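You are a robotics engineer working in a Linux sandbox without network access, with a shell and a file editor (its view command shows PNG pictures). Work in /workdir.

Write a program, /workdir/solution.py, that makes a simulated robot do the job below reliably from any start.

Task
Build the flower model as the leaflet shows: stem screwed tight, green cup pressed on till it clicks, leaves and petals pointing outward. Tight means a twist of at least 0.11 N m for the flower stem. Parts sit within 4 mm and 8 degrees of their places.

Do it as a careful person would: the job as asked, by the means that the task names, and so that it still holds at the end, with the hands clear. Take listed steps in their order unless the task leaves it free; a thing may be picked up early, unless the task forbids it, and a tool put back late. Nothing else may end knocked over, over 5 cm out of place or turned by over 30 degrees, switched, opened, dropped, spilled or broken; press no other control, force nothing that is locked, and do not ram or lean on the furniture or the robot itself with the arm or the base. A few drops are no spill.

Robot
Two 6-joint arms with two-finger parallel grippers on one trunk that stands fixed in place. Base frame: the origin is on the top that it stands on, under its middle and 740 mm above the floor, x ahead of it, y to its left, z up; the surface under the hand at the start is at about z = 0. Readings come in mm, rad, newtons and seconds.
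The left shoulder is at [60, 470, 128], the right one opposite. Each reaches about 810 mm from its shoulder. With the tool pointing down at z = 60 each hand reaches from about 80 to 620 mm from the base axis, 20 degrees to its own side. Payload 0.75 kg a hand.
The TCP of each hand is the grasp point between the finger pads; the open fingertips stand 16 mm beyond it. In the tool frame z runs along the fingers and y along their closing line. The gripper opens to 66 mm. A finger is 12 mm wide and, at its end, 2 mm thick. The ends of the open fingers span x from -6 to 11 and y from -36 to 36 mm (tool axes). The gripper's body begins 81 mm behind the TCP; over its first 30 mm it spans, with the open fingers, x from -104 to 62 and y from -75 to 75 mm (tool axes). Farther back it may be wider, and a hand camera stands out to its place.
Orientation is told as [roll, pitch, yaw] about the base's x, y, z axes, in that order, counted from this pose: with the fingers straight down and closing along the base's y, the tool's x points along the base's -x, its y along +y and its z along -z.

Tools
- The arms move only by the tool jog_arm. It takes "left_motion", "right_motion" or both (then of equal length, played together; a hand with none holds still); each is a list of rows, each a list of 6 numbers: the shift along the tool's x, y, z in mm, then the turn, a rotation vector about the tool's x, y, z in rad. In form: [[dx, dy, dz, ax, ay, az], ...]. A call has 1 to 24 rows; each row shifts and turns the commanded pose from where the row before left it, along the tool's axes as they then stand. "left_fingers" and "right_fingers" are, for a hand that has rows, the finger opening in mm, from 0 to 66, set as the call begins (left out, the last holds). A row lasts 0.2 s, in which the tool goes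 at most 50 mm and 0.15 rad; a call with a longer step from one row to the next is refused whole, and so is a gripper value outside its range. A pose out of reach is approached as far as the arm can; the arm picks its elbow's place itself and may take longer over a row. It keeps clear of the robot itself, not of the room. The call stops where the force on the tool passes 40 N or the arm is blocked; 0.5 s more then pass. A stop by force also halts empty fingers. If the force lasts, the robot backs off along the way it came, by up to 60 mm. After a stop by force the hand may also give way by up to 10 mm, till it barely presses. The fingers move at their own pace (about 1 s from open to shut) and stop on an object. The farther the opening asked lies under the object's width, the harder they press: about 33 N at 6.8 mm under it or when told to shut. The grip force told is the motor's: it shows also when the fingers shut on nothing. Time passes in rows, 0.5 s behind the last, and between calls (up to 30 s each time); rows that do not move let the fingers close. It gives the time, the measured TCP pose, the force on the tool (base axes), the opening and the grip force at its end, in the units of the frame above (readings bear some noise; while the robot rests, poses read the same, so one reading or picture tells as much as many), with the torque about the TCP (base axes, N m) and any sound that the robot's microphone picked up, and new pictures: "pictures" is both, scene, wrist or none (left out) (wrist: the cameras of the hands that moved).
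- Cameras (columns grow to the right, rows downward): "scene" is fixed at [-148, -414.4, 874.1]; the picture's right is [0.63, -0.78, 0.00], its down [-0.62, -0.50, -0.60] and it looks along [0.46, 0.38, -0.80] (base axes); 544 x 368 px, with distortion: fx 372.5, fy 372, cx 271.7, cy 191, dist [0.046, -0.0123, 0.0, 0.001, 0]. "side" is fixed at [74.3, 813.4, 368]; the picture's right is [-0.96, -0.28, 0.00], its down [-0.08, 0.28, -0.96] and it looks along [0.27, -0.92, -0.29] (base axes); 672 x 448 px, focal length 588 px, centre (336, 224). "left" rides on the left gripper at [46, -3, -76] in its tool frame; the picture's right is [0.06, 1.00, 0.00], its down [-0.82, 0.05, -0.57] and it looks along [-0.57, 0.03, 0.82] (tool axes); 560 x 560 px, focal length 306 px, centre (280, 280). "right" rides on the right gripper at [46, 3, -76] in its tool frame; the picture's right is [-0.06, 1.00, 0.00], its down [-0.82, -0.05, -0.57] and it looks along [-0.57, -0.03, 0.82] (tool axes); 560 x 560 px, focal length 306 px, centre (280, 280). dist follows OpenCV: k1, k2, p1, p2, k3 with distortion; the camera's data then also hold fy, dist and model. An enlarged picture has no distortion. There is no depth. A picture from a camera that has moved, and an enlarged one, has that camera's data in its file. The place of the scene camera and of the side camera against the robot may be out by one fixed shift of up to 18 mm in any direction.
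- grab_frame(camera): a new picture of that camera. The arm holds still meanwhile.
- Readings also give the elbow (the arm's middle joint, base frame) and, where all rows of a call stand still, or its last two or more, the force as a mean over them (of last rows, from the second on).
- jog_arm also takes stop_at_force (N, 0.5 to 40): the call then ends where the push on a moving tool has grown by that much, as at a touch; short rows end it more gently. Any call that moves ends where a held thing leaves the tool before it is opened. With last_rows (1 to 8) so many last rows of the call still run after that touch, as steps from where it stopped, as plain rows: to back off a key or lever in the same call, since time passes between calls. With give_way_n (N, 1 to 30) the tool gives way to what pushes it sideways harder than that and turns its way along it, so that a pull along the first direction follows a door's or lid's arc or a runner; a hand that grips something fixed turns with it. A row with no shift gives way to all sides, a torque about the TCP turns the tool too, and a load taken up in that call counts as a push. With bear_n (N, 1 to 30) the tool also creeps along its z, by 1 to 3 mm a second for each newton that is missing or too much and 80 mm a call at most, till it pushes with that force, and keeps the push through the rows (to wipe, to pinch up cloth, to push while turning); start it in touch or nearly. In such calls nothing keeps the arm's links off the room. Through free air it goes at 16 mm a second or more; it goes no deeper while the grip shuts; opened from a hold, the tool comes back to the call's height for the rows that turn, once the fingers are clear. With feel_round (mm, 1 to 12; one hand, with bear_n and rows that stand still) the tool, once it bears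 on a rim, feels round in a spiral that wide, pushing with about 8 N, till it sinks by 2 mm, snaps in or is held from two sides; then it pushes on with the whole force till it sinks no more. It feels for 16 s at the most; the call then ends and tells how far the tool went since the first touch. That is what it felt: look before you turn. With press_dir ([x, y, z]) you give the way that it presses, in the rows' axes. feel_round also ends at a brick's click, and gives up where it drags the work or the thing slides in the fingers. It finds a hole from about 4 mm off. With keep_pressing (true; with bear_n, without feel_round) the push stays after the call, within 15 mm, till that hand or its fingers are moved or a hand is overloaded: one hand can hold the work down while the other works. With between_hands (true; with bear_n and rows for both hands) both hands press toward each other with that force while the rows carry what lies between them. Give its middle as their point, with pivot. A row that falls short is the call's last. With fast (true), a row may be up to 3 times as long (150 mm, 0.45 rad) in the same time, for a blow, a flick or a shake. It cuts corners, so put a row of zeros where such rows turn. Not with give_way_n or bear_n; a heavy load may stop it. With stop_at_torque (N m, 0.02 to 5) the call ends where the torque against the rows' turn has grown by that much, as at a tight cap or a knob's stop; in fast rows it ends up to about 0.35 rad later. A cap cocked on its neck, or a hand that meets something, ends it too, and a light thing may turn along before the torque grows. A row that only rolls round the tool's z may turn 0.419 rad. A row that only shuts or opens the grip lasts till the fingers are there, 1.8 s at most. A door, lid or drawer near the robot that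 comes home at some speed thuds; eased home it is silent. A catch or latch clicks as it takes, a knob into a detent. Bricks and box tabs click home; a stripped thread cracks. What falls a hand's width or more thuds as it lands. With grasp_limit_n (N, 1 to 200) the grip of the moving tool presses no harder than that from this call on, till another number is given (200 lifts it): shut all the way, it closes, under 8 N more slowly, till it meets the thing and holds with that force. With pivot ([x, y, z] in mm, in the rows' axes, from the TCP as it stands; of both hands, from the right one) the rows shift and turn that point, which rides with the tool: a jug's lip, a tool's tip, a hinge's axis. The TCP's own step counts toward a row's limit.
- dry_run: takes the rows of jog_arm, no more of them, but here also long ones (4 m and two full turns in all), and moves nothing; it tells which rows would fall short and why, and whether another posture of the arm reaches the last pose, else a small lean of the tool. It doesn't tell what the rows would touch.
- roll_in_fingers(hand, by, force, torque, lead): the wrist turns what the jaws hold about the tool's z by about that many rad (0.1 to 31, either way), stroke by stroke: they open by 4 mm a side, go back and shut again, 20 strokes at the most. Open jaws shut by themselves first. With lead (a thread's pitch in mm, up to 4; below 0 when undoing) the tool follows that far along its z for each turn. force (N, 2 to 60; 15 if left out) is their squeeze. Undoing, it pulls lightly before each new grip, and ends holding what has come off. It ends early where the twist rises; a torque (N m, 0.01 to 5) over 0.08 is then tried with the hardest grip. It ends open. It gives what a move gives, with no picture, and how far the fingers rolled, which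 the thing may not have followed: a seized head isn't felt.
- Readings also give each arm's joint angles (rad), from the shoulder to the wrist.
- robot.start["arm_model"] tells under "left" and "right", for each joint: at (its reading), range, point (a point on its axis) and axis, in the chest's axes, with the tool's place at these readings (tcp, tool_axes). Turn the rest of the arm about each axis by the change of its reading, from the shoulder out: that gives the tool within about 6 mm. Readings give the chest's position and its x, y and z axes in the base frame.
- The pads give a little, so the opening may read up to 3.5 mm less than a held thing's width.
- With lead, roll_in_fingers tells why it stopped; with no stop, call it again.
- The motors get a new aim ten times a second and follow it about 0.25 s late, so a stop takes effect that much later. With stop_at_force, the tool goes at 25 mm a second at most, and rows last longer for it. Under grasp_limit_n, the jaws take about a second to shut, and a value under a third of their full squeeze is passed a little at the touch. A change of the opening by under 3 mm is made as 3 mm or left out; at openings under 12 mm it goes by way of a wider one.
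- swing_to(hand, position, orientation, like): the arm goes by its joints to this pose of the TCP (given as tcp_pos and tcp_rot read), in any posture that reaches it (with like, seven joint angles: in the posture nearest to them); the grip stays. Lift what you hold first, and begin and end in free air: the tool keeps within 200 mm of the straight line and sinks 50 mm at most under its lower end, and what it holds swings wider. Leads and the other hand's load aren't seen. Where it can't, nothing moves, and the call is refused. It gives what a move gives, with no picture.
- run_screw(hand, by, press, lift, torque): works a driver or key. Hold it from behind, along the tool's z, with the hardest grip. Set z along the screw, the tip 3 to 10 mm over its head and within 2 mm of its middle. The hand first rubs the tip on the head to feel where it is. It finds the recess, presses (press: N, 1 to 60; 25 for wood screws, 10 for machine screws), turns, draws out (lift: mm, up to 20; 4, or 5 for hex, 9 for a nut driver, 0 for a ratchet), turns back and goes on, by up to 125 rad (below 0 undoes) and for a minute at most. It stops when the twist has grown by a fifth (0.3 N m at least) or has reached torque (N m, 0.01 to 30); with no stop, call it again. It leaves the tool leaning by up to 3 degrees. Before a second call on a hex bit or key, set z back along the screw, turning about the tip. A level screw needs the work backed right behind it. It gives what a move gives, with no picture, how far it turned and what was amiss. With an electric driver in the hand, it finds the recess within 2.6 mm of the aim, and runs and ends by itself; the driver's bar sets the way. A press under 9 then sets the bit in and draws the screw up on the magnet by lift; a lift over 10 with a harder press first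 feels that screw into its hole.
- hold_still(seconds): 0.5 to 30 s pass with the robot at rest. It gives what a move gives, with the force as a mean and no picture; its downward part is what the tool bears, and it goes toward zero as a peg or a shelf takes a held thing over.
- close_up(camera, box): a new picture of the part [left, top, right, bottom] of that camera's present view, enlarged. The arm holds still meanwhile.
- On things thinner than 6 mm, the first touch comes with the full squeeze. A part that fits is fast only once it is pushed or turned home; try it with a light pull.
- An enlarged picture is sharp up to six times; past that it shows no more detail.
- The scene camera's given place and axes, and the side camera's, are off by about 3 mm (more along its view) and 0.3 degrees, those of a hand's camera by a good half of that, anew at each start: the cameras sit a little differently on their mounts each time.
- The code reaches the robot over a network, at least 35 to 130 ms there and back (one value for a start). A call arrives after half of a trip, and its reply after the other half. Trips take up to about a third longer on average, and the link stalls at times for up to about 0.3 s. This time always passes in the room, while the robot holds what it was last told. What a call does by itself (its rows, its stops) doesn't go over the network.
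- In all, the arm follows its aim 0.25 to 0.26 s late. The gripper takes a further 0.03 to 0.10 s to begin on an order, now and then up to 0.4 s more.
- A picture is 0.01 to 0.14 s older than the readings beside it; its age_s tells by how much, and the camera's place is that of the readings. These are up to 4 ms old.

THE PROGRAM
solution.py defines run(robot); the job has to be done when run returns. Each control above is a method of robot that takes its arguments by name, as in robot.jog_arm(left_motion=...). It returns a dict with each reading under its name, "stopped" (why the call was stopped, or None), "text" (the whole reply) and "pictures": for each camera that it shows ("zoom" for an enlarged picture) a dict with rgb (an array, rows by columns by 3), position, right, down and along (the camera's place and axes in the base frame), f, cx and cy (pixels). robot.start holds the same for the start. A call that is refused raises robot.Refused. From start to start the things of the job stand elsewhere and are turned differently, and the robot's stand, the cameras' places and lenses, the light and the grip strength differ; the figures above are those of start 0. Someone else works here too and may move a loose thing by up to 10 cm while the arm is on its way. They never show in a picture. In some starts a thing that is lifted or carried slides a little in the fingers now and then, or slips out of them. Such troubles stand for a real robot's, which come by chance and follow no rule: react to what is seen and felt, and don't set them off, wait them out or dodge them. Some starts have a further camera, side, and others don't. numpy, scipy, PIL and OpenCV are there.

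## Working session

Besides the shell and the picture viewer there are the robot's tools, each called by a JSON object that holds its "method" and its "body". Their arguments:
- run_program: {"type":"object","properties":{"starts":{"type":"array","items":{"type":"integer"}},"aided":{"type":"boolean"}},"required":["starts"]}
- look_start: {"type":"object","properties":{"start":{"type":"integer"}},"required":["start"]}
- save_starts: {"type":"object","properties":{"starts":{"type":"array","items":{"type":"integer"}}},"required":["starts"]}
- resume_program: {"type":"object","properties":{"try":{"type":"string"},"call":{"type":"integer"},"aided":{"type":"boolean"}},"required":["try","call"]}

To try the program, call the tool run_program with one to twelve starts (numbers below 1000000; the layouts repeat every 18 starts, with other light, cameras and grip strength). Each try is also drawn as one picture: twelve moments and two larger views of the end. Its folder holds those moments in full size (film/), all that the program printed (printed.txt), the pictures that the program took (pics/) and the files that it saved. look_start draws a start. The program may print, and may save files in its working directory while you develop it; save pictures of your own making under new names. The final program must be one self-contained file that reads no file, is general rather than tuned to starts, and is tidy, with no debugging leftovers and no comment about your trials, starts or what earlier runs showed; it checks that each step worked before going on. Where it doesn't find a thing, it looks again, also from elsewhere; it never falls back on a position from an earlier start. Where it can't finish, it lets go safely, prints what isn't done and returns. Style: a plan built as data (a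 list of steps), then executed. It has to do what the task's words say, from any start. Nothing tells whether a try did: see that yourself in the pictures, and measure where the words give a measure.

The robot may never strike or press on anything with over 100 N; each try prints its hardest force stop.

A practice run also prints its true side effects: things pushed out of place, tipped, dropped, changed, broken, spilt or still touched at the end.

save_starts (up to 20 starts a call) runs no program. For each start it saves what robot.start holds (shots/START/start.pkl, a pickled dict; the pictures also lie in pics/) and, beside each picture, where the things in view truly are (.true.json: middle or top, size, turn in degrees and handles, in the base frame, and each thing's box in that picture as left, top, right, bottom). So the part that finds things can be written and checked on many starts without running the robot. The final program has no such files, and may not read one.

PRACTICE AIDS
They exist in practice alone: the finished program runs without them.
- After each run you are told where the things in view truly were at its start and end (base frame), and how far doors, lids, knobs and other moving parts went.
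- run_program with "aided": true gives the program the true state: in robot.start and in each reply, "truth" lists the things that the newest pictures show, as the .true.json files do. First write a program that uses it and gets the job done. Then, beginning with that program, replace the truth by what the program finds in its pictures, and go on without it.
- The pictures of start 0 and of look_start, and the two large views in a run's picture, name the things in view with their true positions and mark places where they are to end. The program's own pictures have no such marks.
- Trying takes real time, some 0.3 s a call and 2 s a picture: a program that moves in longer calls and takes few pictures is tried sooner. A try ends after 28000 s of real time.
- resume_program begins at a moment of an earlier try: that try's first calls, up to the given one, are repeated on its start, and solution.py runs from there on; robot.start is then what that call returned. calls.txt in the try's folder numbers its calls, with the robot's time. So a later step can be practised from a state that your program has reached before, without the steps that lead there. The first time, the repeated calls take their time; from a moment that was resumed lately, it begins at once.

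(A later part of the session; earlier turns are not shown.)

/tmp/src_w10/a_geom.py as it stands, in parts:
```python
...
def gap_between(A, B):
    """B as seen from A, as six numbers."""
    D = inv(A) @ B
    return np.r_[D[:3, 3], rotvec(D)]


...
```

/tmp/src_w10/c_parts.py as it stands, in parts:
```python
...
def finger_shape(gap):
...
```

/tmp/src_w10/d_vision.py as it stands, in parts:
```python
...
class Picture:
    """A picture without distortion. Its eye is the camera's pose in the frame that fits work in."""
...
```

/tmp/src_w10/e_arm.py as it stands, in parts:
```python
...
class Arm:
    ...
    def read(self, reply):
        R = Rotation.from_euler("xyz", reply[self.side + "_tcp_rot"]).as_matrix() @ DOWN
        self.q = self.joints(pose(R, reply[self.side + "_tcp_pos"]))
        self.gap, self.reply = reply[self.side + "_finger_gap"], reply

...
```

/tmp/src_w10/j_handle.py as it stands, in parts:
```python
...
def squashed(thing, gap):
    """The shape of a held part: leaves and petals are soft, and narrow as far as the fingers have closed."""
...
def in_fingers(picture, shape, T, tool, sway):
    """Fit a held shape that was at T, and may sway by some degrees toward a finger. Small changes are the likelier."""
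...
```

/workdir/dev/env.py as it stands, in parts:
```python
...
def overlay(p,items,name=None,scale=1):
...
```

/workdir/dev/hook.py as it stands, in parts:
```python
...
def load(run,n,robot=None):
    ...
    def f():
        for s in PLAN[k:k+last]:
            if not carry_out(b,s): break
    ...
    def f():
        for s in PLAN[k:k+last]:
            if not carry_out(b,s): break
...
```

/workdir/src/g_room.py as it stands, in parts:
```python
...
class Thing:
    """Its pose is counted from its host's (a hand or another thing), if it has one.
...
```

{"method": "run_program", "body": {"starts": [110,111,112,113,114,115,116,117,124,126]}}

```text
start 110: the program ran to its end; ended at 1140 s after 940 calls; force stops 0; side effects: none; picture: runs/084_start110/film.png
truly, at the start (base frame, mm): flower model base middle [289.0, 104.0, 26.0], turned -88.0 degrees; model petal middle [181.0, 284.0, 8.0], turned 15.0 degrees; model petal middle [321.0, 423.0, 10.0], turned -93.0 degrees; model petal middle [430.0, 384.0, 35.0], turned -90.0 degrees; model petal middle [300.0, 264.0, 35.0], turned -90.0 degrees; model petal middle [390.0, 264.0, 35.0], turned -90.0 degrees; model leaf middle [460.0, -240.0, 41.0], turned -90.0 degrees; model leaf middle [355.0, -308.0, 7.0], turned 41.0 degrees; model stamen middle [253.0, -95.0, 44.0], turned -90.0 degrees; model stamen middle [253.0, -137.0, 44.0], turned -90.0 degrees; model stamen middle [253.0, -179.0, 44.0], turned -90.0 degrees; model stamen middle [253.0, -221.0, 44.0], turned -90.0 degrees; model stamen middle [253.0, -263.0, 44.0], turned -90.0 degrees; model pistil middle [244.0, -45.0, 47.0], turned 159.0 degrees; flower stem middle [305.0, -130.0, 67.0], turned -90.0 degrees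; sepal cup middle [406.0, -68.0, 34.0], turned 1.0 degrees
truly, at the end (base frame, mm): flower model base middle [289.0, 104.0, 26.0], turned -88.0 degrees; model petal middle [320.0, 16.0, 181.0], turned -70.0 degrees; model petal middle [314.0, 191.0, 189.0], turned 74.0 degrees; model petal middle [216.0, 45.0, 181.0], turned -142.0 degrees; model petal middle [212.0, 154.0, 186.0], turned 146.0 degrees; model petal middle [381.0, 105.0, 186.0], turned 2.0 degrees; model leaf middle [262.0, 23.0, 50.0], turned -108.0 degrees; model leaf middle [257.0, 184.0, 50.0], turned 112.0 degrees; model stamen middle [316.0, 82.0, 194.0], turned 12.0 degrees; model stamen middle [315.0, 122.0, 196.0], turned -100.0 degrees; model stamen middle [277.0, 133.0, 196.0], turned -120.0 degrees; model stamen middle [255.0, 101.0, 194.0], turned -11.0 degrees; model stamen middle [278.0, 69.0, 193.0], turned -13.0 degrees; model pistil middle [288.0, 100.0, 213.0], turned 179.0 degrees; flower stem middle [289.0, 104.0, 91.0], turned -87.0 degrees; sepal cup middle [287.0, 96.0, 163.0], turned -16.0 degrees
put in petal 2: the petal does not find its hole
put in petal 2: the petal does not find its hole
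The flower is built.

start 111: the program ran to its end; ended at 1064 s after 804 calls; force stops 0; side effects: none; picture: runs/084_start111/film.png
truly, at the start (base frame, mm): flower model base middle [306.0, -46.0, 26.0], turned -90.0 degrees; model petal middle [194.0, 283.0, 8.0], turned -30.0 degrees; model petal middle [339.0, 347.0, 11.0], turned -37.0 degrees; model petal middle [485.0, 361.0, 8.0], turned -89.0 degrees; model petal middle [189.0, 155.0, 8.0], turned 30.0 degrees; model petal middle [386.0, 148.0, 35.0], turned -90.0 degrees; model leaf middle [457.0, -356.0, 41.0], turned -90.0 degrees; model leaf middle [392.0, -357.0, 41.0], turned -90.0 degrees; model stamen middle [250.0, -211.0, 44.0], turned -90.0 degrees; model stamen middle [250.0, -253.0, 44.0], turned -90.0 degrees; model stamen middle [250.0, -295.0, 44.0], turned -90.0 degrees; model stamen middle [250.0, -337.0, 44.0], turned -90.0 degrees; model stamen middle [250.0, -379.0, 44.0], turned -90.0 degrees; model pistil middle [251.0, -158.0, 47.0], turned 36.0 degrees; flower stem middle [302.0, -246.0, 67.0], turned -90.0 degrees; sepal cup middle [396.0, -211.0, 34.0], turned -90.0 degrees
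truly, at the end (base frame, mm): flower model base middle [307.0, -46.0, 26.0], turned -91.0 degrees; model petal middle [333.0, -134.0, 184.0], turned -73.0 degrees; model petal middle [233.0, 10.0, 184.0], turned 143.0 degrees; model petal middle [399.0, -48.0, 185.0], turned -1.0 degrees; model petal middle [231.0, -99.0, 183.0], turned -145.0 degrees; model petal middle [337.0, 41.0, 185.0], turned 71.0 degrees; model leaf middle [276.0, -126.0, 50.0], turned -111.0 degrees; model leaf middle [279.0, 35.0, 50.0], turned 109.0 degrees; model stamen middle [295.0, -78.0, 194.0], turned -77.0 degrees; model stamen middle [335.0, -27.0, 194.0], turned -84.0 degrees; model stamen middle [273.0, -46.0, 194.0], turned -121.0 degrees; model stamen middle [334.0, -67.0, 194.0], turned 5.0 degrees; model stamen middle [297.0, -14.0, 194.0], turned -41.0 degrees; model pistil middle [306.0, -46.0, 213.0], turned -155.0 degrees; flower stem middle [307.0, -46.0, 91.0], turned -72.0 degrees; sepal cup middle [299.0, -46.0, 163.0], turned -91.0 degrees
The flower is built.

start 112: the program ran to its end; ended at 988 s after 747 calls; force stops 0; side effects: none; picture: runs/084_start112/film.png
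truly, at the start (base frame, mm): flower model base middle [323.0, -3.0, 26.0], turned -19.0 degrees; model petal middle [203.0, 331.0, 6.0], turned -112.0 degrees; model petal middle [345.0, 284.0, 35.0], turned -90.0 degrees; model petal middle [467.0, 305.0, 15.0], turned 155.0 degrees; model petal middle [300.0, 164.0, 35.0], turned -90.0 degrees; model petal middle [390.0, 164.0, 35.0], turned -90.0 degrees; model leaf middle [460.0, -340.0, 41.0], turned -90.0 degrees; model leaf middle [395.0, -340.0, 41.0], turned -90.0 degrees; model stamen middle [253.0, -195.0, 44.0], turned -90.0 degrees; model stamen middle [253.0, -237.0, 44.0], turned -90.0 degrees; model stamen middle [253.0, -279.0, 44.0], turned -90.0 degrees; model stamen middle [253.0, -321.0, 44.0], turned -90.0 degrees; model stamen middle [253.0, -363.0, 44.0], turned -90.0 degrees; model pistil middle [295.0, -384.0, 47.0], turned -88.0 degrees; flower stem middle [305.0, -230.0, 67.0], turned -90.0 degrees; sepal cup middle [400.0, -195.0, 34.0], turned -90.0 degrees
truly, at the end (base frame, mm): flower model base middle [324.0, -5.0, 26.0], turned -22.0 degrees; model petal middle [358.0, 80.0, 184.0], turned 69.0 degrees; model petal middle [348.0, -95.0, 184.0], turned -75.0 degrees; model petal middle [253.0, 53.0, 184.0], turned 141.0 degrees; model petal middle [246.0, -55.0, 184.0], turned -147.0 degrees; model petal middle [416.0, -11.0, 184.0], turned -3.0 degrees; model leaf middle [239.0, -3.0, 50.0], turned 178.0 degrees; model leaf middle [388.0, -62.0, 50.0], turned -42.0 degrees; model stamen middle [353.0, 12.0, 194.0], turned 53.0 degrees; model stamen middle [290.0, -3.0, 194.0], turned -108.0 degrees; model stamen middle [350.0, -27.0, 194.0], turned 0.0 degrees; model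 stamen middle [312.0, -37.0, 194.0], turned -52.0 degrees; model stamen middle [315.0, 27.0, 194.0], turned 105.0 degrees; model pistil middle [324.0, -6.0, 213.0], turned -18.0 degrees; flower stem middle [324.0, -5.0, 91.0], turned -95.0 degrees; sepal cup middle [317.0, -5.0, 163.0], turned -93.0 degrees
The flower is built.

start 113: the program ran to its end; ended at 1081 s after 827 calls; force stops 0; side effects: none; picture: runs/084_start113/film.png
truly, at the start (base frame, mm): flower model base middle [311.0, 26.0, 26.0], turned 9.0 degrees; model petal middle [180.0, 285.0, 8.0], turned 2.0 degrees; model petal middle [342.0, 288.0, 35.0], turned -90.0 degrees; model petal middle [482.0, 376.0, 4.0], turned 173.0 degrees; model petal middle [296.0, 168.0, 35.0], turned -90.0 degrees; model petal middle [386.0, 168.0, 35.0], turned -90.0 degrees; model leaf middle [478.0, -401.0, 7.0], turned 84.0 degrees; model leaf middle [389.0, -336.0, 41.0], turned -90.0 degrees; model stamen middle [248.0, -191.0, 44.0], turned -90.0 degrees; model stamen middle [248.0, -233.0, 44.0], turned -90.0 degrees; model stamen middle [247.0, -275.0, 44.0], turned -90.0 degrees; model stamen middle [247.0, -317.0, 44.0], turned -90.0 degrees; model stamen middle [247.0, -359.0, 44.0], turned -90.0 degrees; model pistil middle [188.0, -254.0, 47.0], turned -133.0 degrees; flower stem middle [300.0, -226.0, 67.0], turned -90.0 degrees; sepal cup middle [394.0, -191.0, 34.0], turned -90.0 degrees
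truly, at the end (base frame, mm): flower model base middle [311.0, 26.0, 26.0], turned 9.0 degrees; model petal middle [378.0, -37.0, 184.0], turned -43.0 degrees; model petal middle [272.0, -58.0, 183.0], turned -115.0 degrees; model petal middle [391.0, 70.0, 185.0], turned 29.0 degrees; model petal middle [292.0, 116.0, 185.0], turned 101.0 degrees; model petal middle [219.0, 36.0, 184.0], turned 173.0 degrees; model leaf middle [395.0, 9.0, 50.0], turned -11.0 degrees; model leaf middle [236.0, -15.0, 50.0], turned -151.0 degrees; model stamen middle [324.0, 56.0, 195.0], turned -89.0 degrees; model stamen middle [344.0, 21.0, 194.0], turned 70.0 degrees; model stamen middle [286.0, 48.0, 194.0], turned -27.0 degrees; model stamen middle [281.0, 8.0, 194.0], turned -76.0 degrees; model stamen middle [317.0, -8.0, 194.0], turned -46.0 degrees; model pistil middle [310.0, 25.0, 213.0], turned -116.0 degrees; flower stem middle [311.0, 26.0, 91.0], turned -89.0 degrees; sepal cup middle [304.0, 22.0, 163.0], turned -61.0 degrees
The flower is built.

start 114: the program ran to its end; ended at 1081 s after 845 calls; force stops 0; side effects: none; picture: runs/084_start114/film.png
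truly, at the start (base frame, mm): flower model base middle [224.0, 14.0, 26.0], turned 87.0 degrees; model petal middle [20.0, 270.0, 4.0], turned -89.0 degrees; model petal middle [228.0, 347.0, 13.0], turned -110.0 degrees; model petal middle [378.0, 303.0, 35.0], turned -90.0 degrees; model petal middle [249.0, 183.0, 35.0], turned -90.0 degrees; model petal middle [339.0, 183.0, 35.0], turned -90.0 degrees; model leaf middle [409.0, -322.0, 41.0], turned -90.0 degrees; model leaf middle [344.0, -322.0, 41.0], turned -90.0 degrees; model stamen middle [202.0, -176.0, 44.0], turned -90.0 degrees; model stamen middle [202.0, -218.0, 44.0], turned -90.0 degrees; model stamen middle [202.0, -260.0, 44.0], turned -90.0 degrees; model stamen middle [202.0, -302.0, 44.0], turned -90.0 degrees; model stamen middle [202.0, -344.0, 44.0], turned -90.0 degrees; model pistil middle [146.0, -268.0, 47.0], turned 33.0 degrees; flower stem middle [254.0, -211.0, 67.0], turned -90.0 degrees; sepal cup middle [348.0, -176.0, 34.0], turned -90.0 degrees
truly, at the end (base frame, mm): flower model base middle [223.0, 14.0, 26.0], turned 87.0 degrees; model petal middle [295.0, -44.0, 185.0], turned -38.0 degrees; model petal middle [191.0, -74.0, 182.0], turned -110.0 degrees; model petal middle [298.0, 65.0, 187.0], turned 34.0 degrees; model petal middle [130.0, 16.0, 183.0], turned 178.0 degrees; model petal middle [196.0, 101.0, 186.0], turned 106.0 degrees; model leaf middle [256.0, 93.0, 50.0], turned 67.0 degrees; model leaf middle [248.0, -68.0, 50.0], turned -73.0 degrees; model stamen middle [195.0, 33.0, 194.0], turned -102.0 degrees; model stamen middle [233.0, 45.0, 195.0], turned -76.0 degrees; model stamen middle [256.0, 11.0, 195.0], turned -48.0 degrees; model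 stamen middle [194.0, -7.0, 193.0], turned -147.0 degrees; model stamen middle [231.0, -21.0, 194.0], turned -106.0 degrees; model pistil middle [221.0, 12.0, 213.0], turned 101.0 degrees; flower stem middle [223.0, 14.0, 91.0], turned -56.0 degrees; sepal cup middle [217.0, 9.0, 163.0], turned -56.0 degrees
The flower is built.

start 115: the program ran to its end; ended at 1224 s after 914 calls; force stops 0; side effects: none; picture: runs/084_start115/film.png
truly, at the start (base frame, mm): flower model base middle [271.0, -22.0, 26.0], turned -19.0 degrees; model petal middle [194.0, 219.0, 8.0], turned -5.0 degrees; model petal middle [345.0, 284.0, 35.0], turned -90.0 degrees; model petal middle [496.0, 319.0, 5.0], turned 106.0 degrees; model petal middle [300.0, 164.0, 35.0], turned -90.0 degrees; model petal middle [390.0, 164.0, 35.0], turned -90.0 degrees; model leaf middle [460.0, -340.0, 41.0], turned -90.0 degrees; model leaf middle [395.0, -340.0, 41.0], turned -90.0 degrees; model stamen middle [253.0, -195.0, 44.0], turned -90.0 degrees; model stamen middle [253.0, -237.0, 44.0], turned -90.0 degrees; model stamen middle [253.0, -279.0, 44.0], turned -90.0 degrees; model stamen middle [253.0, -321.0, 44.0], turned -90.0 degrees; model stamen middle [253.0, -363.0, 44.0], turned -90.0 degrees; model pistil middle [220.0, -485.0, 11.0], turned -174.0 degrees; flower stem middle [305.0, -230.0, 67.0], turned -90.0 degrees; sepal cup middle [400.0, -195.0, 34.0], turned -90.0 degrees
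truly, at the end (base frame, mm): flower model base middle [271.0, -22.0, 26.0], turned -20.0 degrees; model petal middle [295.0, -113.0, 181.0], turned -74.0 degrees; model petal middle [194.0, -75.0, 181.0], turned -146.0 degrees; model petal middle [362.0, -28.0, 186.0], turned -2.0 degrees; model petal middle [198.0, 33.0, 186.0], turned 142.0 degrees; model petal middle [303.0, 63.0, 189.0], turned 70.0 degrees; model leaf middle [185.0, -23.0, 50.0], turned -180.0 degrees; model leaf middle [337.0, -77.0, 50.0], turned -40.0 degrees; model stamen middle [258.0, -56.0, 193.0], turned -169.0 degrees; model stamen middle [236.0, -23.0, 194.0], turned -79.0 degrees; model stamen middle [261.0, 8.0, 196.0], turned -47.0 degrees; model stamen middle [297.0, -45.0, 194.0], turned -8.0 degrees; model stamen middle [298.0, -5.0, 196.0], turned -70.0 degrees; model pistil middle [270.0, -25.0, 213.0], turned 7.0 degrees; flower stem middle [271.0, -22.0, 91.0], turned -67.0 degrees; sepal cup middle [263.0, -23.0, 163.0], turned -92.0 degrees
put in stamen 5: the stamen is not in its seat
The flower is built.

start 116: the program ran to its end; ended at 1026 s after 770 calls; force stops 0; side effects: none; picture: runs/084_start116/film.png
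truly, at the start (base frame, mm): flower model base middle [338.0, 14.0, 26.0], turned -179.0 degrees; model petal middle [244.0, 300.0, 35.0], turned -90.0 degrees; model petal middle [199.0, 155.0, 8.0], turned -4.0 degrees; model petal middle [493.0, 365.0, 4.0], turned 142.0 degrees; model petal middle [284.0, 180.0, 35.0], turned -90.0 degrees; model petal middle [374.0, 180.0, 35.0], turned -90.0 degrees; model leaf middle [444.0, -324.0, 41.0], turned -90.0 degrees; model leaf middle [379.0, -324.0, 41.0], turned -90.0 degrees; model stamen middle [237.0, -179.0, 44.0], turned -90.0 degrees; model stamen middle [237.0, -221.0, 44.0], turned -90.0 degrees; model stamen middle [237.0, -263.0, 44.0], turned -90.0 degrees; model stamen middle [237.0, -305.0, 44.0], turned -90.0 degrees; model stamen middle [237.0, -347.0, 44.0], turned -90.0 degrees; model pistil middle [199.0, -183.0, 47.0], turned 52.0 degrees; flower stem middle [289.0, -214.0, 67.0], turned -90.0 degrees; sepal cup middle [384.0, -179.0, 34.0], turned -90.0 degrees
truly, at the end (base frame, mm): flower model base middle [338.0, 13.0, 26.0], turned -180.0 degrees; model petal middle [251.0, -17.0, 183.0], turned -162.0 degrees; model petal middle [339.0, -79.0, 183.0], turned -89.0 degrees; model petal middle [426.0, -15.0, 185.0], turned -17.0 degrees; model petal middle [391.0, 88.0, 186.0], turned 54.0 degrees; model petal middle [283.0, 87.0, 185.0], turned 126.0 degrees; model leaf middle [258.0, 42.0, 50.0], turned 160.0 degrees; model leaf middle [419.0, 44.0, 50.0], turned 20.0 degrees; model stamen middle [305.0, 23.0, 194.0], turned -93.0 degrees; model stamen middle [337.0, 47.0, 195.0], turned -75.0 degrees; model stamen middle [358.0, -15.0, 194.0], turned -64.0 degrees; model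 stamen middle [318.0, -15.0, 194.0], turned -82.0 degrees; model stamen middle [370.0, 23.0, 195.0], turned -163.0 degrees; model pistil middle [337.0, 12.0, 213.0], turned 75.0 degrees; flower stem middle [338.0, 13.0, 91.0], turned -81.0 degrees; sepal cup middle [334.0, 7.0, 163.0], turned -36.0 degrees
The flower is built.

start 117: the program ran to its end; ended at 1043 s after 767 calls; force stops 0; side effects: none; picture: runs/084_start117/film.png
truly, at the start (base frame, mm): flower model base middle [290.0, 113.0, 26.0], turned -91.0 degrees; model petal middle [223.0, 445.0, 7.0], turned -146.0 degrees; model petal middle [345.0, 384.0, 35.0], turned -90.0 degrees; model petal middle [430.0, 384.0, 35.0], turned -90.0 degrees; model petal middle [300.0, 264.0, 35.0], turned -90.0 degrees; model petal middle [390.0, 264.0, 35.0], turned -90.0 degrees; model leaf middle [460.0, -240.0, 41.0], turned -90.0 degrees; model leaf middle [188.0, -304.0, 3.0], turned -67.0 degrees; model stamen middle [253.0, -95.0, 44.0], turned -90.0 degrees; model stamen middle [253.0, -137.0, 44.0], turned -90.0 degrees; model stamen middle [253.0, -179.0, 44.0], turned -90.0 degrees; model stamen middle [253.0, -221.0, 44.0], turned -90.0 degrees; model stamen middle [253.0, -263.0, 44.0], turned -90.0 degrees; model pistil middle [331.0, -290.0, 47.0], turned 173.0 degrees; flower stem middle [305.0, -130.0, 67.0], turned -90.0 degrees; sepal cup middle [400.0, -95.0, 34.0], turned -90.0 degrees
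truly, at the end (base frame, mm): flower model base middle [290.0, 112.0, 26.0], turned -91.0 degrees; model petal middle [313.0, 200.0, 186.0], turned 75.0 degrees; model petal middle [218.0, 53.0, 183.0], turned -141.0 degrees; model petal middle [382.0, 116.0, 185.0], turned 3.0 degrees; model petal middle [213.0, 161.0, 185.0], turned 147.0 degrees; model petal middle [323.0, 25.0, 183.0], turned -69.0 degrees; model leaf middle [260.0, 32.0, 50.0], turned -111.0 degrees; model leaf middle [262.0, 193.0, 50.0], turned 109.0 degrees; model stamen middle [278.0, 143.0, 195.0], turned -159.0 degrees; model stamen middle [316.0, 133.0, 195.0], turned -113.0 degrees; model stamen middle [256.0, 109.0, 194.0], turned -44.0 degrees; model stamen middle [281.0, 78.0, 194.0], turned -107.0 degrees; model stamen middle [319.0, 93.0, 194.0], turned -139.0 degrees; model pistil middle [289.0, 111.0, 213.0], turned 92.0 degrees; flower stem middle [290.0, 112.0, 91.0], turned -75.0 degrees; sepal cup middle [283.0, 111.0, 163.0], turned -87.0 degrees
The flower is built.

start 124: the program ran to its end; ended at 1082 s after 757 calls; force stops 0; side effects: none; picture: runs/084_start124/film.png
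truly, at the start (base frame, mm): flower model base middle [256.0, 46.0, 26.0], turned 87.0 degrees; model petal middle [258.0, 398.0, 14.0], turned -45.0 degrees; model petal middle [345.0, 334.0, 35.0], turned -90.0 degrees; model petal middle [430.0, 334.0, 35.0], turned -90.0 degrees; model petal middle [300.0, 214.0, 35.0], turned -90.0 degrees; model petal middle [390.0, 214.0, 35.0], turned -90.0 degrees; model leaf middle [460.0, -290.0, 41.0], turned -90.0 degrees; model leaf middle [395.0, -290.0, 41.0], turned -90.0 degrees; model stamen middle [253.0, -145.0, 44.0], turned -90.0 degrees; model stamen middle [253.0, -187.0, 44.0], turned -90.0 degrees; model stamen middle [253.0, -229.0, 44.0], turned -90.0 degrees; model stamen middle [253.0, -271.0, 44.0], turned -90.0 degrees; model stamen middle [253.0, -313.0, 44.0], turned -90.0 degrees; model pistil middle [196.0, -188.0, 47.0], turned 141.0 degrees; flower stem middle [305.0, -180.0, 67.0], turned -90.0 degrees; sepal cup middle [400.0, -145.0, 34.0], turned -90.0 degrees
truly, at the end (base frame, mm): flower model base middle [256.0, 45.0, 26.0], turned 87.0 degrees; model petal middle [328.0, -13.0, 184.0], turned -38.0 degrees; model petal middle [333.0, 96.0, 185.0], turned 34.0 degrees; model petal middle [223.0, -41.0, 183.0], turned -110.0 degrees; model petal middle [231.0, 134.0, 185.0], turned 105.0 degrees; model petal middle [164.0, 49.0, 184.0], turned 177.0 degrees; model leaf middle [281.0, -37.0, 50.0], turned -73.0 degrees; model leaf middle [289.0, 125.0, 50.0], turned 67.0 degrees; model stamen middle [265.0, 12.0, 194.0], turned -61.0 degrees; model stamen middle [268.0, 77.0, 195.0], turned -141.0 degrees; model stamen middle [228.0, 26.0, 194.0], turned -85.0 degrees; model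 stamen middle [229.0, 66.0, 194.0], turned -135.0 degrees; model stamen middle [290.0, 44.0, 194.0], turned -70.0 degrees; model pistil middle [255.0, 45.0, 213.0], turned 132.0 degrees; flower stem middle [256.0, 45.0, 91.0], turned -71.0 degrees; sepal cup middle [250.0, 41.0, 163.0], turned -56.0 degrees
put in stamen 1: there is no clear way for the arm
put in stamen 1: the stamen cannot be taken as planned
The flower is built.

start 126: the program ran to its end; ended at 1110 s after 806 calls; force stops 0; side effects: none; picture: runs/084_start126/film.png
truly, at the start (base frame, mm): flower model base middle [338.0, -11.0, 26.0], turned 87.0 degrees; model petal middle [213.0, 347.0, 5.0], turned 25.0 degrees; model petal middle [345.0, 284.0, 35.0], turned -90.0 degrees; model petal middle [430.0, 284.0, 35.0], turned -90.0 degrees; model petal middle [300.0, 164.0, 35.0], turned -90.0 degrees; model petal middle [390.0, 164.0, 35.0], turned -90.0 degrees; model leaf middle [460.0, -340.0, 41.0], turned -90.0 degrees; model leaf middle [341.0, -431.0, 3.0], turned -166.0 degrees; model stamen middle [253.0, -195.0, 44.0], turned -90.0 degrees; model stamen middle [253.0, -237.0, 44.0], turned -90.0 degrees; model stamen middle [253.0, -279.0, 44.0], turned -90.0 degrees; model stamen middle [253.0, -321.0, 44.0], turned -90.0 degrees; model stamen middle [253.0, -363.0, 44.0], turned -90.0 degrees; model pistil middle [278.0, -137.0, 47.0], turned 37.0 degrees; flower stem middle [305.0, -230.0, 67.0], turned -90.0 degrees; sepal cup middle [400.0, -195.0, 34.0], turned -90.0 degrees
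truly, at the end (base frame, mm): flower model base middle [340.0, -14.0, 26.0], turned 84.0 degrees; model petal middle [321.0, 77.0, 185.0], turned 101.0 degrees; model petal middle [407.0, -76.0, 184.0], turned -42.0 degrees; model petal middle [301.0, -98.0, 183.0], turned -114.0 degrees; model petal middle [420.0, 31.0, 185.0], turned 30.0 degrees; model petal middle [248.0, -3.0, 184.0], turned 173.0 degrees; model leaf middle [360.0, -97.0, 50.0], turned -76.0 degrees; model leaf middle [377.0, 64.0, 50.0], turned 64.0 degrees; model stamen middle [353.0, 17.0, 194.0], turned -130.0 degrees; model stamen middle [373.0, -18.0, 194.0], turned -144.0 degrees; model stamen middle [346.0, -47.0, 194.0], turned -62.0 degrees; model stamen middle [314.0, 9.0, 194.0], turned -137.0 degrees; model stamen middle [310.0, -30.0, 194.0], turned -73.0 degrees; model pistil middle [339.0, -14.0, 213.0], turned 50.0 degrees; flower stem middle [340.0, -14.0, 91.0], turned -95.0 degrees; sepal cup middle [333.0, -17.0, 163.0], turned -60.0 degrees
put in petal 3: the fingers do not get round the petal
The flower is built.
```

```bash
cd /workdir; awk '/STATE put in petal 1/{f=1} /STATE put in petal 2/{f=0} f' runs/084_start110/trace.txt | grep -v " bear " | grep -v "fit in_fingers" | sed 's/  */ /g' | cut -c1-125 | head -90
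```

```text
400 STATE put in petal 1
403 fit spot petal 0.95 259 [394.5 304.2 25.8] tilt 3.4 d [-1.1 0.2 0.7] [0.3 0.9 0.3]
406 fit spot petal 0.95 258 [394.5 303.3 23.6] tilt 2.7 d [ 1. 0.1 -2.1] [ 0.1 -0.6 0.1]
411 TAKE petal left cost 0.4 lean 3 off [-1.4 -0.8 0.6 -0.2 0.2 -0.2] gap 13.5
413 EXAMINED 0 0.71 91 [-0.7 -0.1 -0.5 -0.2 -0.1 -0.1] True
413 view 0.56 [0. 0. 0.]
416 fit spot cup 0.99 209 [292.3 102.7 173.3] tilt 0.3 d [-0.2 -0.5 0.2] [0.3 0.2 0.1]
418 EXAMINED 0 0.88 80 [ 3.2 0.3 -4.5 0.7 -2.6 -0.9] True
422 over 1.2 [-0. -0.2 16.8]
423 lower [-0.5 0.3 12.4] [7.9, -11.6, 3.6] 13.5
433 height True 7.0
435 view 0.59 [0. 0. 0.]
437 fit spot cup 0.97 224 [294.4 103.3 174. ] tilt 3.7 d [2. 0.5 0.7] [-0.6 3.6 0.5]
439 EXAMINED 0 0.76 82 [ 0.1 -0.1 -0.1 -0.2 0.6 -0.4] True
443 over 1.2 [-0.1 0.1 17. ]
444 lower [ 0.5 0.5 12.6] [8.4, -10.2, 3.6] 13.5
455 height True 9.3
457 view 0.6 [0. 0. 0.]
459 fit spot cup 0.99 219 [294.2 103.2 173.6] tilt 4.0 d [-0.2 -0. -0.1] [0.2 0.3 0.2]
461 EXAMINED 0 0.75 82 [ 0.1 0.1 0. -0.2 0.6 0.1] True
465 over 2.4 [-1.7 -0.3 16.5]
466 lower [ 0.6 0.3 13. ] [8.3, -10.7, 3.7] 13.2
476 height True 9.3
478 view 0.61 [0. 0. 0.]
480 fit spot cup 0.99 213 [294.5 103.1 173.5] tilt 3.8 d [ 0.3 -0.1 -0.1] [ 0.4 -0.1 -0.1]
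482 EXAMINED 0 0.67 81 [-0.1 0.1 -0. -0.1 1. 0.1] True
486 over 3.6 [-0.6 -0. 18.6]
487 lower [ 0.5 0.1 12.3] [6.6, -6.7, 1.5] 13.2
496 height True 9.3
498 SETBACK the petal does not find its hole
498 STATE setback
498 view 0.59 [0. 0. 0.]
500 fit spot cup 0.98 216 [294.4 102.9 173.6] tilt 3.9 d [-0.1 -0.2 0. ] [ 0.1 0.1 -0. ]
502 EXAMINED 0 0.65 81 [0. 0. 0. 0. 0.6 0.1] True
506 over 1.2 [-1. -0.6 17.4]
507 lower [ 1.3 1.1 12.2] [8.5, -10.8, 3.9] 13.2
517 height True 9.5
519 view 0.59 [0. 0. 0.]
521 fit spot cup 0.99 219 [294.2 102.8 173.9] tilt 4.0 d [-0.2 -0.1 0.3] [0.2 0.1 0. ]
523 EXAMINED 0 0.66 83 [-0. 0. 0.1 -0.1 0.3 0.1] True
527 over 1.2 [-1.1 -0.6 15.5]
528 lower [-0.8 -0.9 13.3] [7.7, -10.4, 3.6] 13.2
539 height True 9.3
541 view 0.58 [0. 0. 0.]
543 fit spot cup 0.99 217 [294.2 102.6 173.6] tilt 3.9 d [ 0. -0.2 -0.1] [ 0. -0.1 0.1]
545 EXAMINED 0 0.71 82 [ 0.1 -0. 0.1 0. 0.2 0.1] True
549 over 2.4 [ 0.2 0.3 17.1]
550 lower [-0.7 0.8 12.9] [8.4, -10.5, 3.0] 13.0
560 height True 9.2
562 view 0.58 [0. 0. 0.]
564 fit spot cup 0.97 221 [294.5 102.3 173.9] tilt 4.0 d [ 0.2 -0.3 0.3] [0.1 0.1 0.4]
566 EXAMINED 0 0.71 83 [-0. 0. 0.1 -0.1 0.5 0.1] True
570 over 3.6 [-0.6 -0.5 16.3]
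571 lower [ 0.7 -0. 13.2] [7.8, -8.7, 1.9] 13.0
581 height True 8.9
583 SETBACK the petal does not find its hole
583 STATE setback
586 EXAMINED 0 0.78 90 [-2.9 -0.1 3.9 0.2 2.6 -0.4] True
592 fit spot petal 0.88 224 [ 86.5 320.2 13.3] tilt 30.6 d [ 0. -0.2 0.6] [-0.3 4.6 1. ]
595 fit spot petal 0.94 222 [ 86.2 320.5 13.3] tilt 30.6 d [-0.3 -0.2 -0.1] [ 0.1 0.1 -0. ]
598 fit spot petal 0.92 226 [ 86.6 320.2 12.7] tilt 30.1 d [ 0.6 0.3 -0.3] [ 0.1 -0.6 0.1]
603 TAKE petal left cost 0.3 lean 30 off [-1.1 0.8 -0.4 0. -0.2 -0.4] gap 13.2
605 EXAMINED 0 0.71 87 [-0. 0.3 -0. 0.2 -0.2 -0.7] True
605 view 0.57 [0. 0. 0.]
608 fit spot cup 0.99 207 [294.3 102.7 173.6] tilt 4.1 d [-0.1 0.3 -0.1] [0.1 0.1 0.5]
610 EXAMINED 0 0.43 82 [ 1.7 -0.1 -2.3 0.4 -1.3 -0.1] False
612 EXAMINED 0 0.74 88 [ 0.1 0.2 -0.1 0.3 -0.1 -1. ] True
616 over 1.2 [ 0.6 0.8 17.4]
617 lower [-0.5 -0.5 12.8] [9.7, -10.4, 3.0] 13.2
623 height True -0.3
627 fit spot petal 0.85 243 [345.8 106.1 170.8] tilt 7.3 d [0.7 0.4 0.7] [0.1 3.3 0.2]
627 SEATED petal [0.7 0.4 0.7 0.1 3.2 0.2]
```

```bash
cd /workdir; awk '/STATE put in stamen 4/{f=1} /STATE put in stamen 5/{f=0} f' runs/084_start115/trace.txt | grep -v "fit in_fingers" | sed 's/  */ /g' | cut -c1-125 | head -70; echo; awk '/STATE put in the pistil/{f=1} /STATE put in stamen 1/{f=0} f' runs/084_start124/trace.txt | grep -v " bear " | grep -v "fit in_fingers" | sed 's/  */ /g' | cut -c1-125
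```

```text
765 STATE put in stamen 4
769 fit spot stamen 1.00 162 [ 254.2 -194.6 24.9] tilt 0.2 d [0.6 0.4 0. ] [ 0.2 -0.4 0.8]
772 fit spot stamen 0.87 185 [ 253.3 -194.4 23.8] tilt 0.0 d [-0.9 0.2 -1.1] [-0.2 0.1 -0.1]
775 TAKE stamen right cost 0.7 lean 15 off [-7.1 -0. 54.9] gap 12.1
777 EXAMINED 0 0.65 136 [-0.4 -0.1 -0. -0.1 0.4 0. ] True
777 view 1.17 [0. 0. 0.]
780 fit spot cup 0.95 80 [273. -21.7 174. ] tilt 0.7 d [ 0.3 0.3 -0. ] [ 0.4 -0.9 0.4]
782 EXAMINED 0 0.89 122 [ 3.1 -6.1 -6.7 -7.4 -3.6 0.1] True
786 over 1.2 [-0.7 0.4 17.2]
787 lower [ 0.5 0.4 11.7] [1.0, 1.1, 4.7] 12.1
788 bear 1 [0. 0. 0.] [ 0.5 -0.4 -0.4] [3.9, 6.1, 1.9] None
789 bear 2 [-0.2 0.2 0. ] [-0.3 -1.4 -1.8] [4.9, 8.1, 4.1] None
790 bear 3 [0. 0. 0.] [-0. -0.8 -2.8] [5.4, 9.0, 5.3] None
791 bear 3 [0. 0.3 0. ] [-0.6 -1.2 -2.9] [4.4, 6.7, 7.4] None
792 bear 3 [0.2 0.8 0. ] [ 0. 0.1 -2.7] [-6.1, -9.4, 2.4] None
793 bear 4 [0.2 0.8 0. ] [ 0. 0.1 -2.8] [0.2, -2.2, 8.3] None
794 bear 5 [0.2 0.7 0. ] [ 0. 0.1 -2.8] [0.3, -0.1, 14.2] None
795 bear 6 [0.2 0.7 0. ] [-0.1 -0.1 -3.1] [-0.9, -2.1, 10.1] None
796 bear 7 [0.3 0.8 0. ] [-0.5 -0.5 -3.6] [0.3, 0.6, 13.8] None
797 bear 3 [0. 0. 0.] [-0.2 -0.3 0. ] [4.4, 8.0, 4.7] None
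797 height True 6.3
799 view 1.35 [0. 0. 0.]
801 fit spot cup 0.92 93 [272.6 -22.9 173.7] tilt 2.5 d [-0.3 -1.2 -0.3] [ 1.8 -0.6 -0.2]
803 EXAMINED 0 0.86 107 [-0.2 -0.4 -4.4 -0.5 0. 0.4] True
807 over 1.2 [ 0.2 -0. 16. ]
808 lower [ 0.1 -0.2 12.8] [5.4, 7.5, 4.8] 12.1
809 bear 1 [0. 0. 0.] [-1.1 -1. -1.7] [4.5, 7.7, 4.9] None
810 bear 2 [0.4 0.4 0. ] [ 0.4 -1.8 -2. ] [3.7, 5.5, 2.4] None
811 bear 3 [0.3 1.1 0. ] [-1.2 -0.1 -3.9] [4.1, 6.1, 3.2] None
812 bear 3 [0. 0. 0.] [-0.3 -1.6 -4.1] [4.4, 8.2, 4.1] None
813 bear 3 [0.1 0.6 0. ] [-0.4 -1.9 -5.9] [4.1, 6.6, 5.4] None
814 bear 3 [0.3 1.4 0. ] [-0.4 -1.5 -5.8] [-2.0, -5.1, 7.9] None
815 bear 4 [0.4 2. 0. ] [-0.1 -0.6 -5.6] [-5.7, -9.3, 2.7] None
816 bear 5 [0.5 2.2 0. ] [-0.1 -0.3 -5.7] [1.2, -1.4, 11.8] None
817 bear 6 [0.5 2.4 0. ] [-0.2 -0.1 -5.6] [0.6, -0.4, 11.4] None
818 bear 7 [0.6 2.4 0. ] [-0.3 -0.1 -5.7] [1.4, 2.3, 14.4] None
819 bear 3 [0. 0. 0.] [-0.1 -0.3 -0.1] [-0.2, -1.7, 5.2] None
819 height True 3.0
823 fit spot stamen 0.00 168 [260.7 -54.7 172.3] tilt 2.5 d [0. 0. 0.] [0. 0. 0.]
824 fit spot cup 0.97 103 [272.5 -22.8 173.7] tilt 2.8 d [-0.1 0.1 -0.1] [ 0.3 -0. -0.1]
825 fit spot stamen 0.00 165 [260.5 -54.6 172.1] tilt 2.8 d [0. 0. 0.] [0. 0. 0.]
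827 fit spot cup 0.98 105 [272.5 -22.7 173.5] tilt 2.9 d [-0. 0.1 -0.2] [ 0. -0.1 0. ]
828 fit spot stamen 0.00 161 [260.5 -54.5 172. ] tilt 2.8 d [0. 0. 0.] [0. 0. 0.]
830 fit spot cup 0.93 116 [272. -23.2 173.6] tilt 2.6 d [-0.5 -0.6 -0. ] [-0.2 0.2 0.1]
831 fit spot stamen 0.00 230 [260.1 -55. 172.1] tilt 2.6 d [0. 0. 0.] [0. 0. 0.]
833 fit spot cup 0.77 123 [272.5 -23.3 173.9] tilt 2.6 d [ 0.4 -0.1 0.3] [-0. -0.1 -0.1]
834 fit spot stamen 0.00 202 [260.4 -55.1 172.2] tilt 2.6 d [0. 0. 0.] [0. 0. 0.]
836 fit spot cup 0.85 126 [272.2 -22.7 174.3] tilt 2.7 d [-0.2 0.6 0.5] [ 0.1 0.1 -0.1]
837 fit spot stamen 0.00 201 [260.1 -54.6 172.4] tilt 2.6 d [0. 0. 0.] [0. 0. 0.]
840 fit spot stamen 0.95 149 [ 256.3 -109.3 24.4] tilt 81.9 d [-16.4 2.8 -2.9] [ 1. 1.4 -0.8]
840 SETBACK the stamen is not in its seat
840 STATE setback
845 fit spot stamen 0.91 278 [ 254.6 -108.4 28.3] tilt 74.0 d [-3.9 1.2 1.4] [-2.2 -8.3 -2.3]
848 fit spot stamen 0.91 279 [ 254.9 -108.9 27.7] tilt 73.3 d [ 0.5 -0.2 -0.6] [-0.8 -0.8 -1.2]
852 TAKE stamen right cost 18.1 lean 61 off [-9.8 -0. 13.2] gap 4.3
854 EXAMINED 0 0.87 197 [ 0.1 0. -0.1 0.8 -0.6 -0. ] True
858 EXAMINED 0 0.86 197 [-0.1 -0.1 -0. -0.4 0.5 0. ] True
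864 fit spot stamen 0.90 281 [ 146.1 -260.7 5.3] tilt 87.7 d [ 0.4 -0.6 0.1] [-1. -0.8 -6.1]
868 fit spot stamen 0.89 254 [ 144.5 -259.8 6.3] tilt 86.5 d [-0.8 0.5 1.9] [-0.9 -0.8 2.7]
871 fit spot stamen 0.88 256 [ 144.8 -259.9 6.2] tilt 86.1 d [ 0.1 -0.1 -0.3] [-0.3 -0.3 2.6]
874 TAKE stamen right cost 3.3 lean 36 off [34.5 0.4 42.3] gap 11.9
876 EXAMINED 0 0.86 212 [ 0.4 0.3 -0.2 0.3 -0.4 0.1] True
876 view 0.94 [0. 0. 0.]
879 fit spot cup 0.85 90 [272.6 -23.6 173.6] tilt 2.5 d [ 0.5 -0.8 -0.4] [-0.2 -0.2 0.2]
881 EXAMINED 0 0.87 210 [ 0.4 -0.7 0. -0.7 -0.5 0. ] True
885 over 1.2 [ 0.1 -0.4 17.5]
886 lower [ 0.5 -1.8 13.3] [1.7, 1.6, 7.5] 11.9
887 bear 1 [0. 0. 0.] [-0. -0.4 -3.3] [-3.2, -3.4, -2.8] None
888 bear 3 [0. 0. 0.] [-1.1 -1.1 -4.1] [4.3, 7.5, 2.6] None
889 bear 3 [0.4 0.4 0. ] [ -0.5 -1.5 -10. ] [-1.5, -0.7, 4.7] None

563 STATE put in the pistil
564 SETBACK there is no clear way for the arm
564 STATE setback
568 fit spot stamen 0.84 236 [ 250.7 -185.3 25.4] tilt 0.4 d [-1. 0.3 1.8] [-0. -0.1 -2.6]
571 fit spot stamen 0.81 231 [ 251.1 -184.8 25. ] tilt 0.5 d [ 0.5 0.5 -0.4] [-0.1 -0.1 -4.2]
571 SETBACK the stamen cannot be taken as planned
571 STATE setback
575 fit spot stamen 0.87 279 [ 252.9 -185.6 24.6] tilt 2.1 d [ 1.8 -0.8 -0.4] [-0.6 -1.5 -1.8]
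578 fit spot stamen 0.88 282 [ 251.5 -185.2 24.1] tilt 1.2 d [-1.5 0.3 -0.5] [0.4 0.9 0.8]
581 TAKE stamen left cost 10.2 lean 51 off [33.8 0.5 42.1] gap 11.7
583 EXAMINED 0 0.86 212 [ 0.4 0.2 0. 0.2 -0.4 -0. ] True
583 view 0.8 [0. 0. 0.]
588 fit spot cup 0.83 116 [256.3 49.3 171.9] tilt 1.1 d [ 2. 0.3 -1. ] [-0.3 -0.6 0.9]
590 EXAMINED 0 0.86 212 [ 0.3 0.2 0. 0.3 -0.4 -0. ] True
594 over 1.2 [ 0.4 0.5 15.5]
595 lower [ 0.9 -0.1 12.8] [1.7, -2.4, 4.8] 11.7
600 height True -0.2
604 fit spot stamen 0.86 264 [268. 81.3 173.4] tilt 2.6 d [-0.2 0.5 0.7] [-1.3 -1.6 1.2]
604 SEATED stamen [-0.2 0.5 0.7 -1.3 -1.6 1.2]
```

```bash
cd /tmp/w; cat > /workdir/dev/t_ex.py <<'E'
exec(open('/workdir/dev/hook.py').read())
KK={k.name:k for k in PARTS}
def ex(run,n):
    d=pickle.load(open(f'/workdir/runs/{run}/ex{n:04d}.pkl','rb'))
    p=Picture(dict(rgb=d['rgb'],f=d['f'],cx=d['c'][0],cy=d['c'][1]),d['eye'],screens=[(finger_shape(d['gap']),d['tool'])])
    t=Thing(KK[d['kind']],d['local']);t.width=d['width']
    return p,squashed(t,d['gap']),d['tool']@d['local'],d['tool'],1 if t.kind.period else 4,t
if __name__=='__main__':
    ims=[]
    for a in sys.argv[1:]:
        run,n=a.split(':');p,sh,T,tool,sway,t=ex(run,int(n));f=in_fingers(p,sh,T,tool,sway)
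        print(a,round(f.score,2),f.seen,(gap_between(T,f.pose)*[1,1,1,57,57,57]).round(1))
        ims.append(cv2.resize(overlay(p,[(sh,T,(255,255,0)),(sh,f.pose,(0,0,255))]),(640,640)))
    while len(ims)%2: ims.append(ims[0]*0)
    cv2.imwrite('/workdir/v/a.png',np.vstack([np.hstack(ims[k:k+2]) for k in range(0,len(ims),2)]))
E
python3 /workdir/dev/t_ex.py 084_start115:777 084_start115:782 084_start115:803 084_start110:418
```

```text
084_start115:777 0.65 136 [-0.4 -0.1 -0.  -0.1  0.4  0. ]
084_start115:782 0.89 122 [ 3.1 -6.1 -6.7 -7.4 -3.6  0.1]
084_start115:803 0.85 107 [-0.2 -0.4 -4.4 -0.5  0.1  0.4]
084_start110:418 0.88 81 [ 3.3  0.2 -4.5  0.7 -2.7 -0.8]
```

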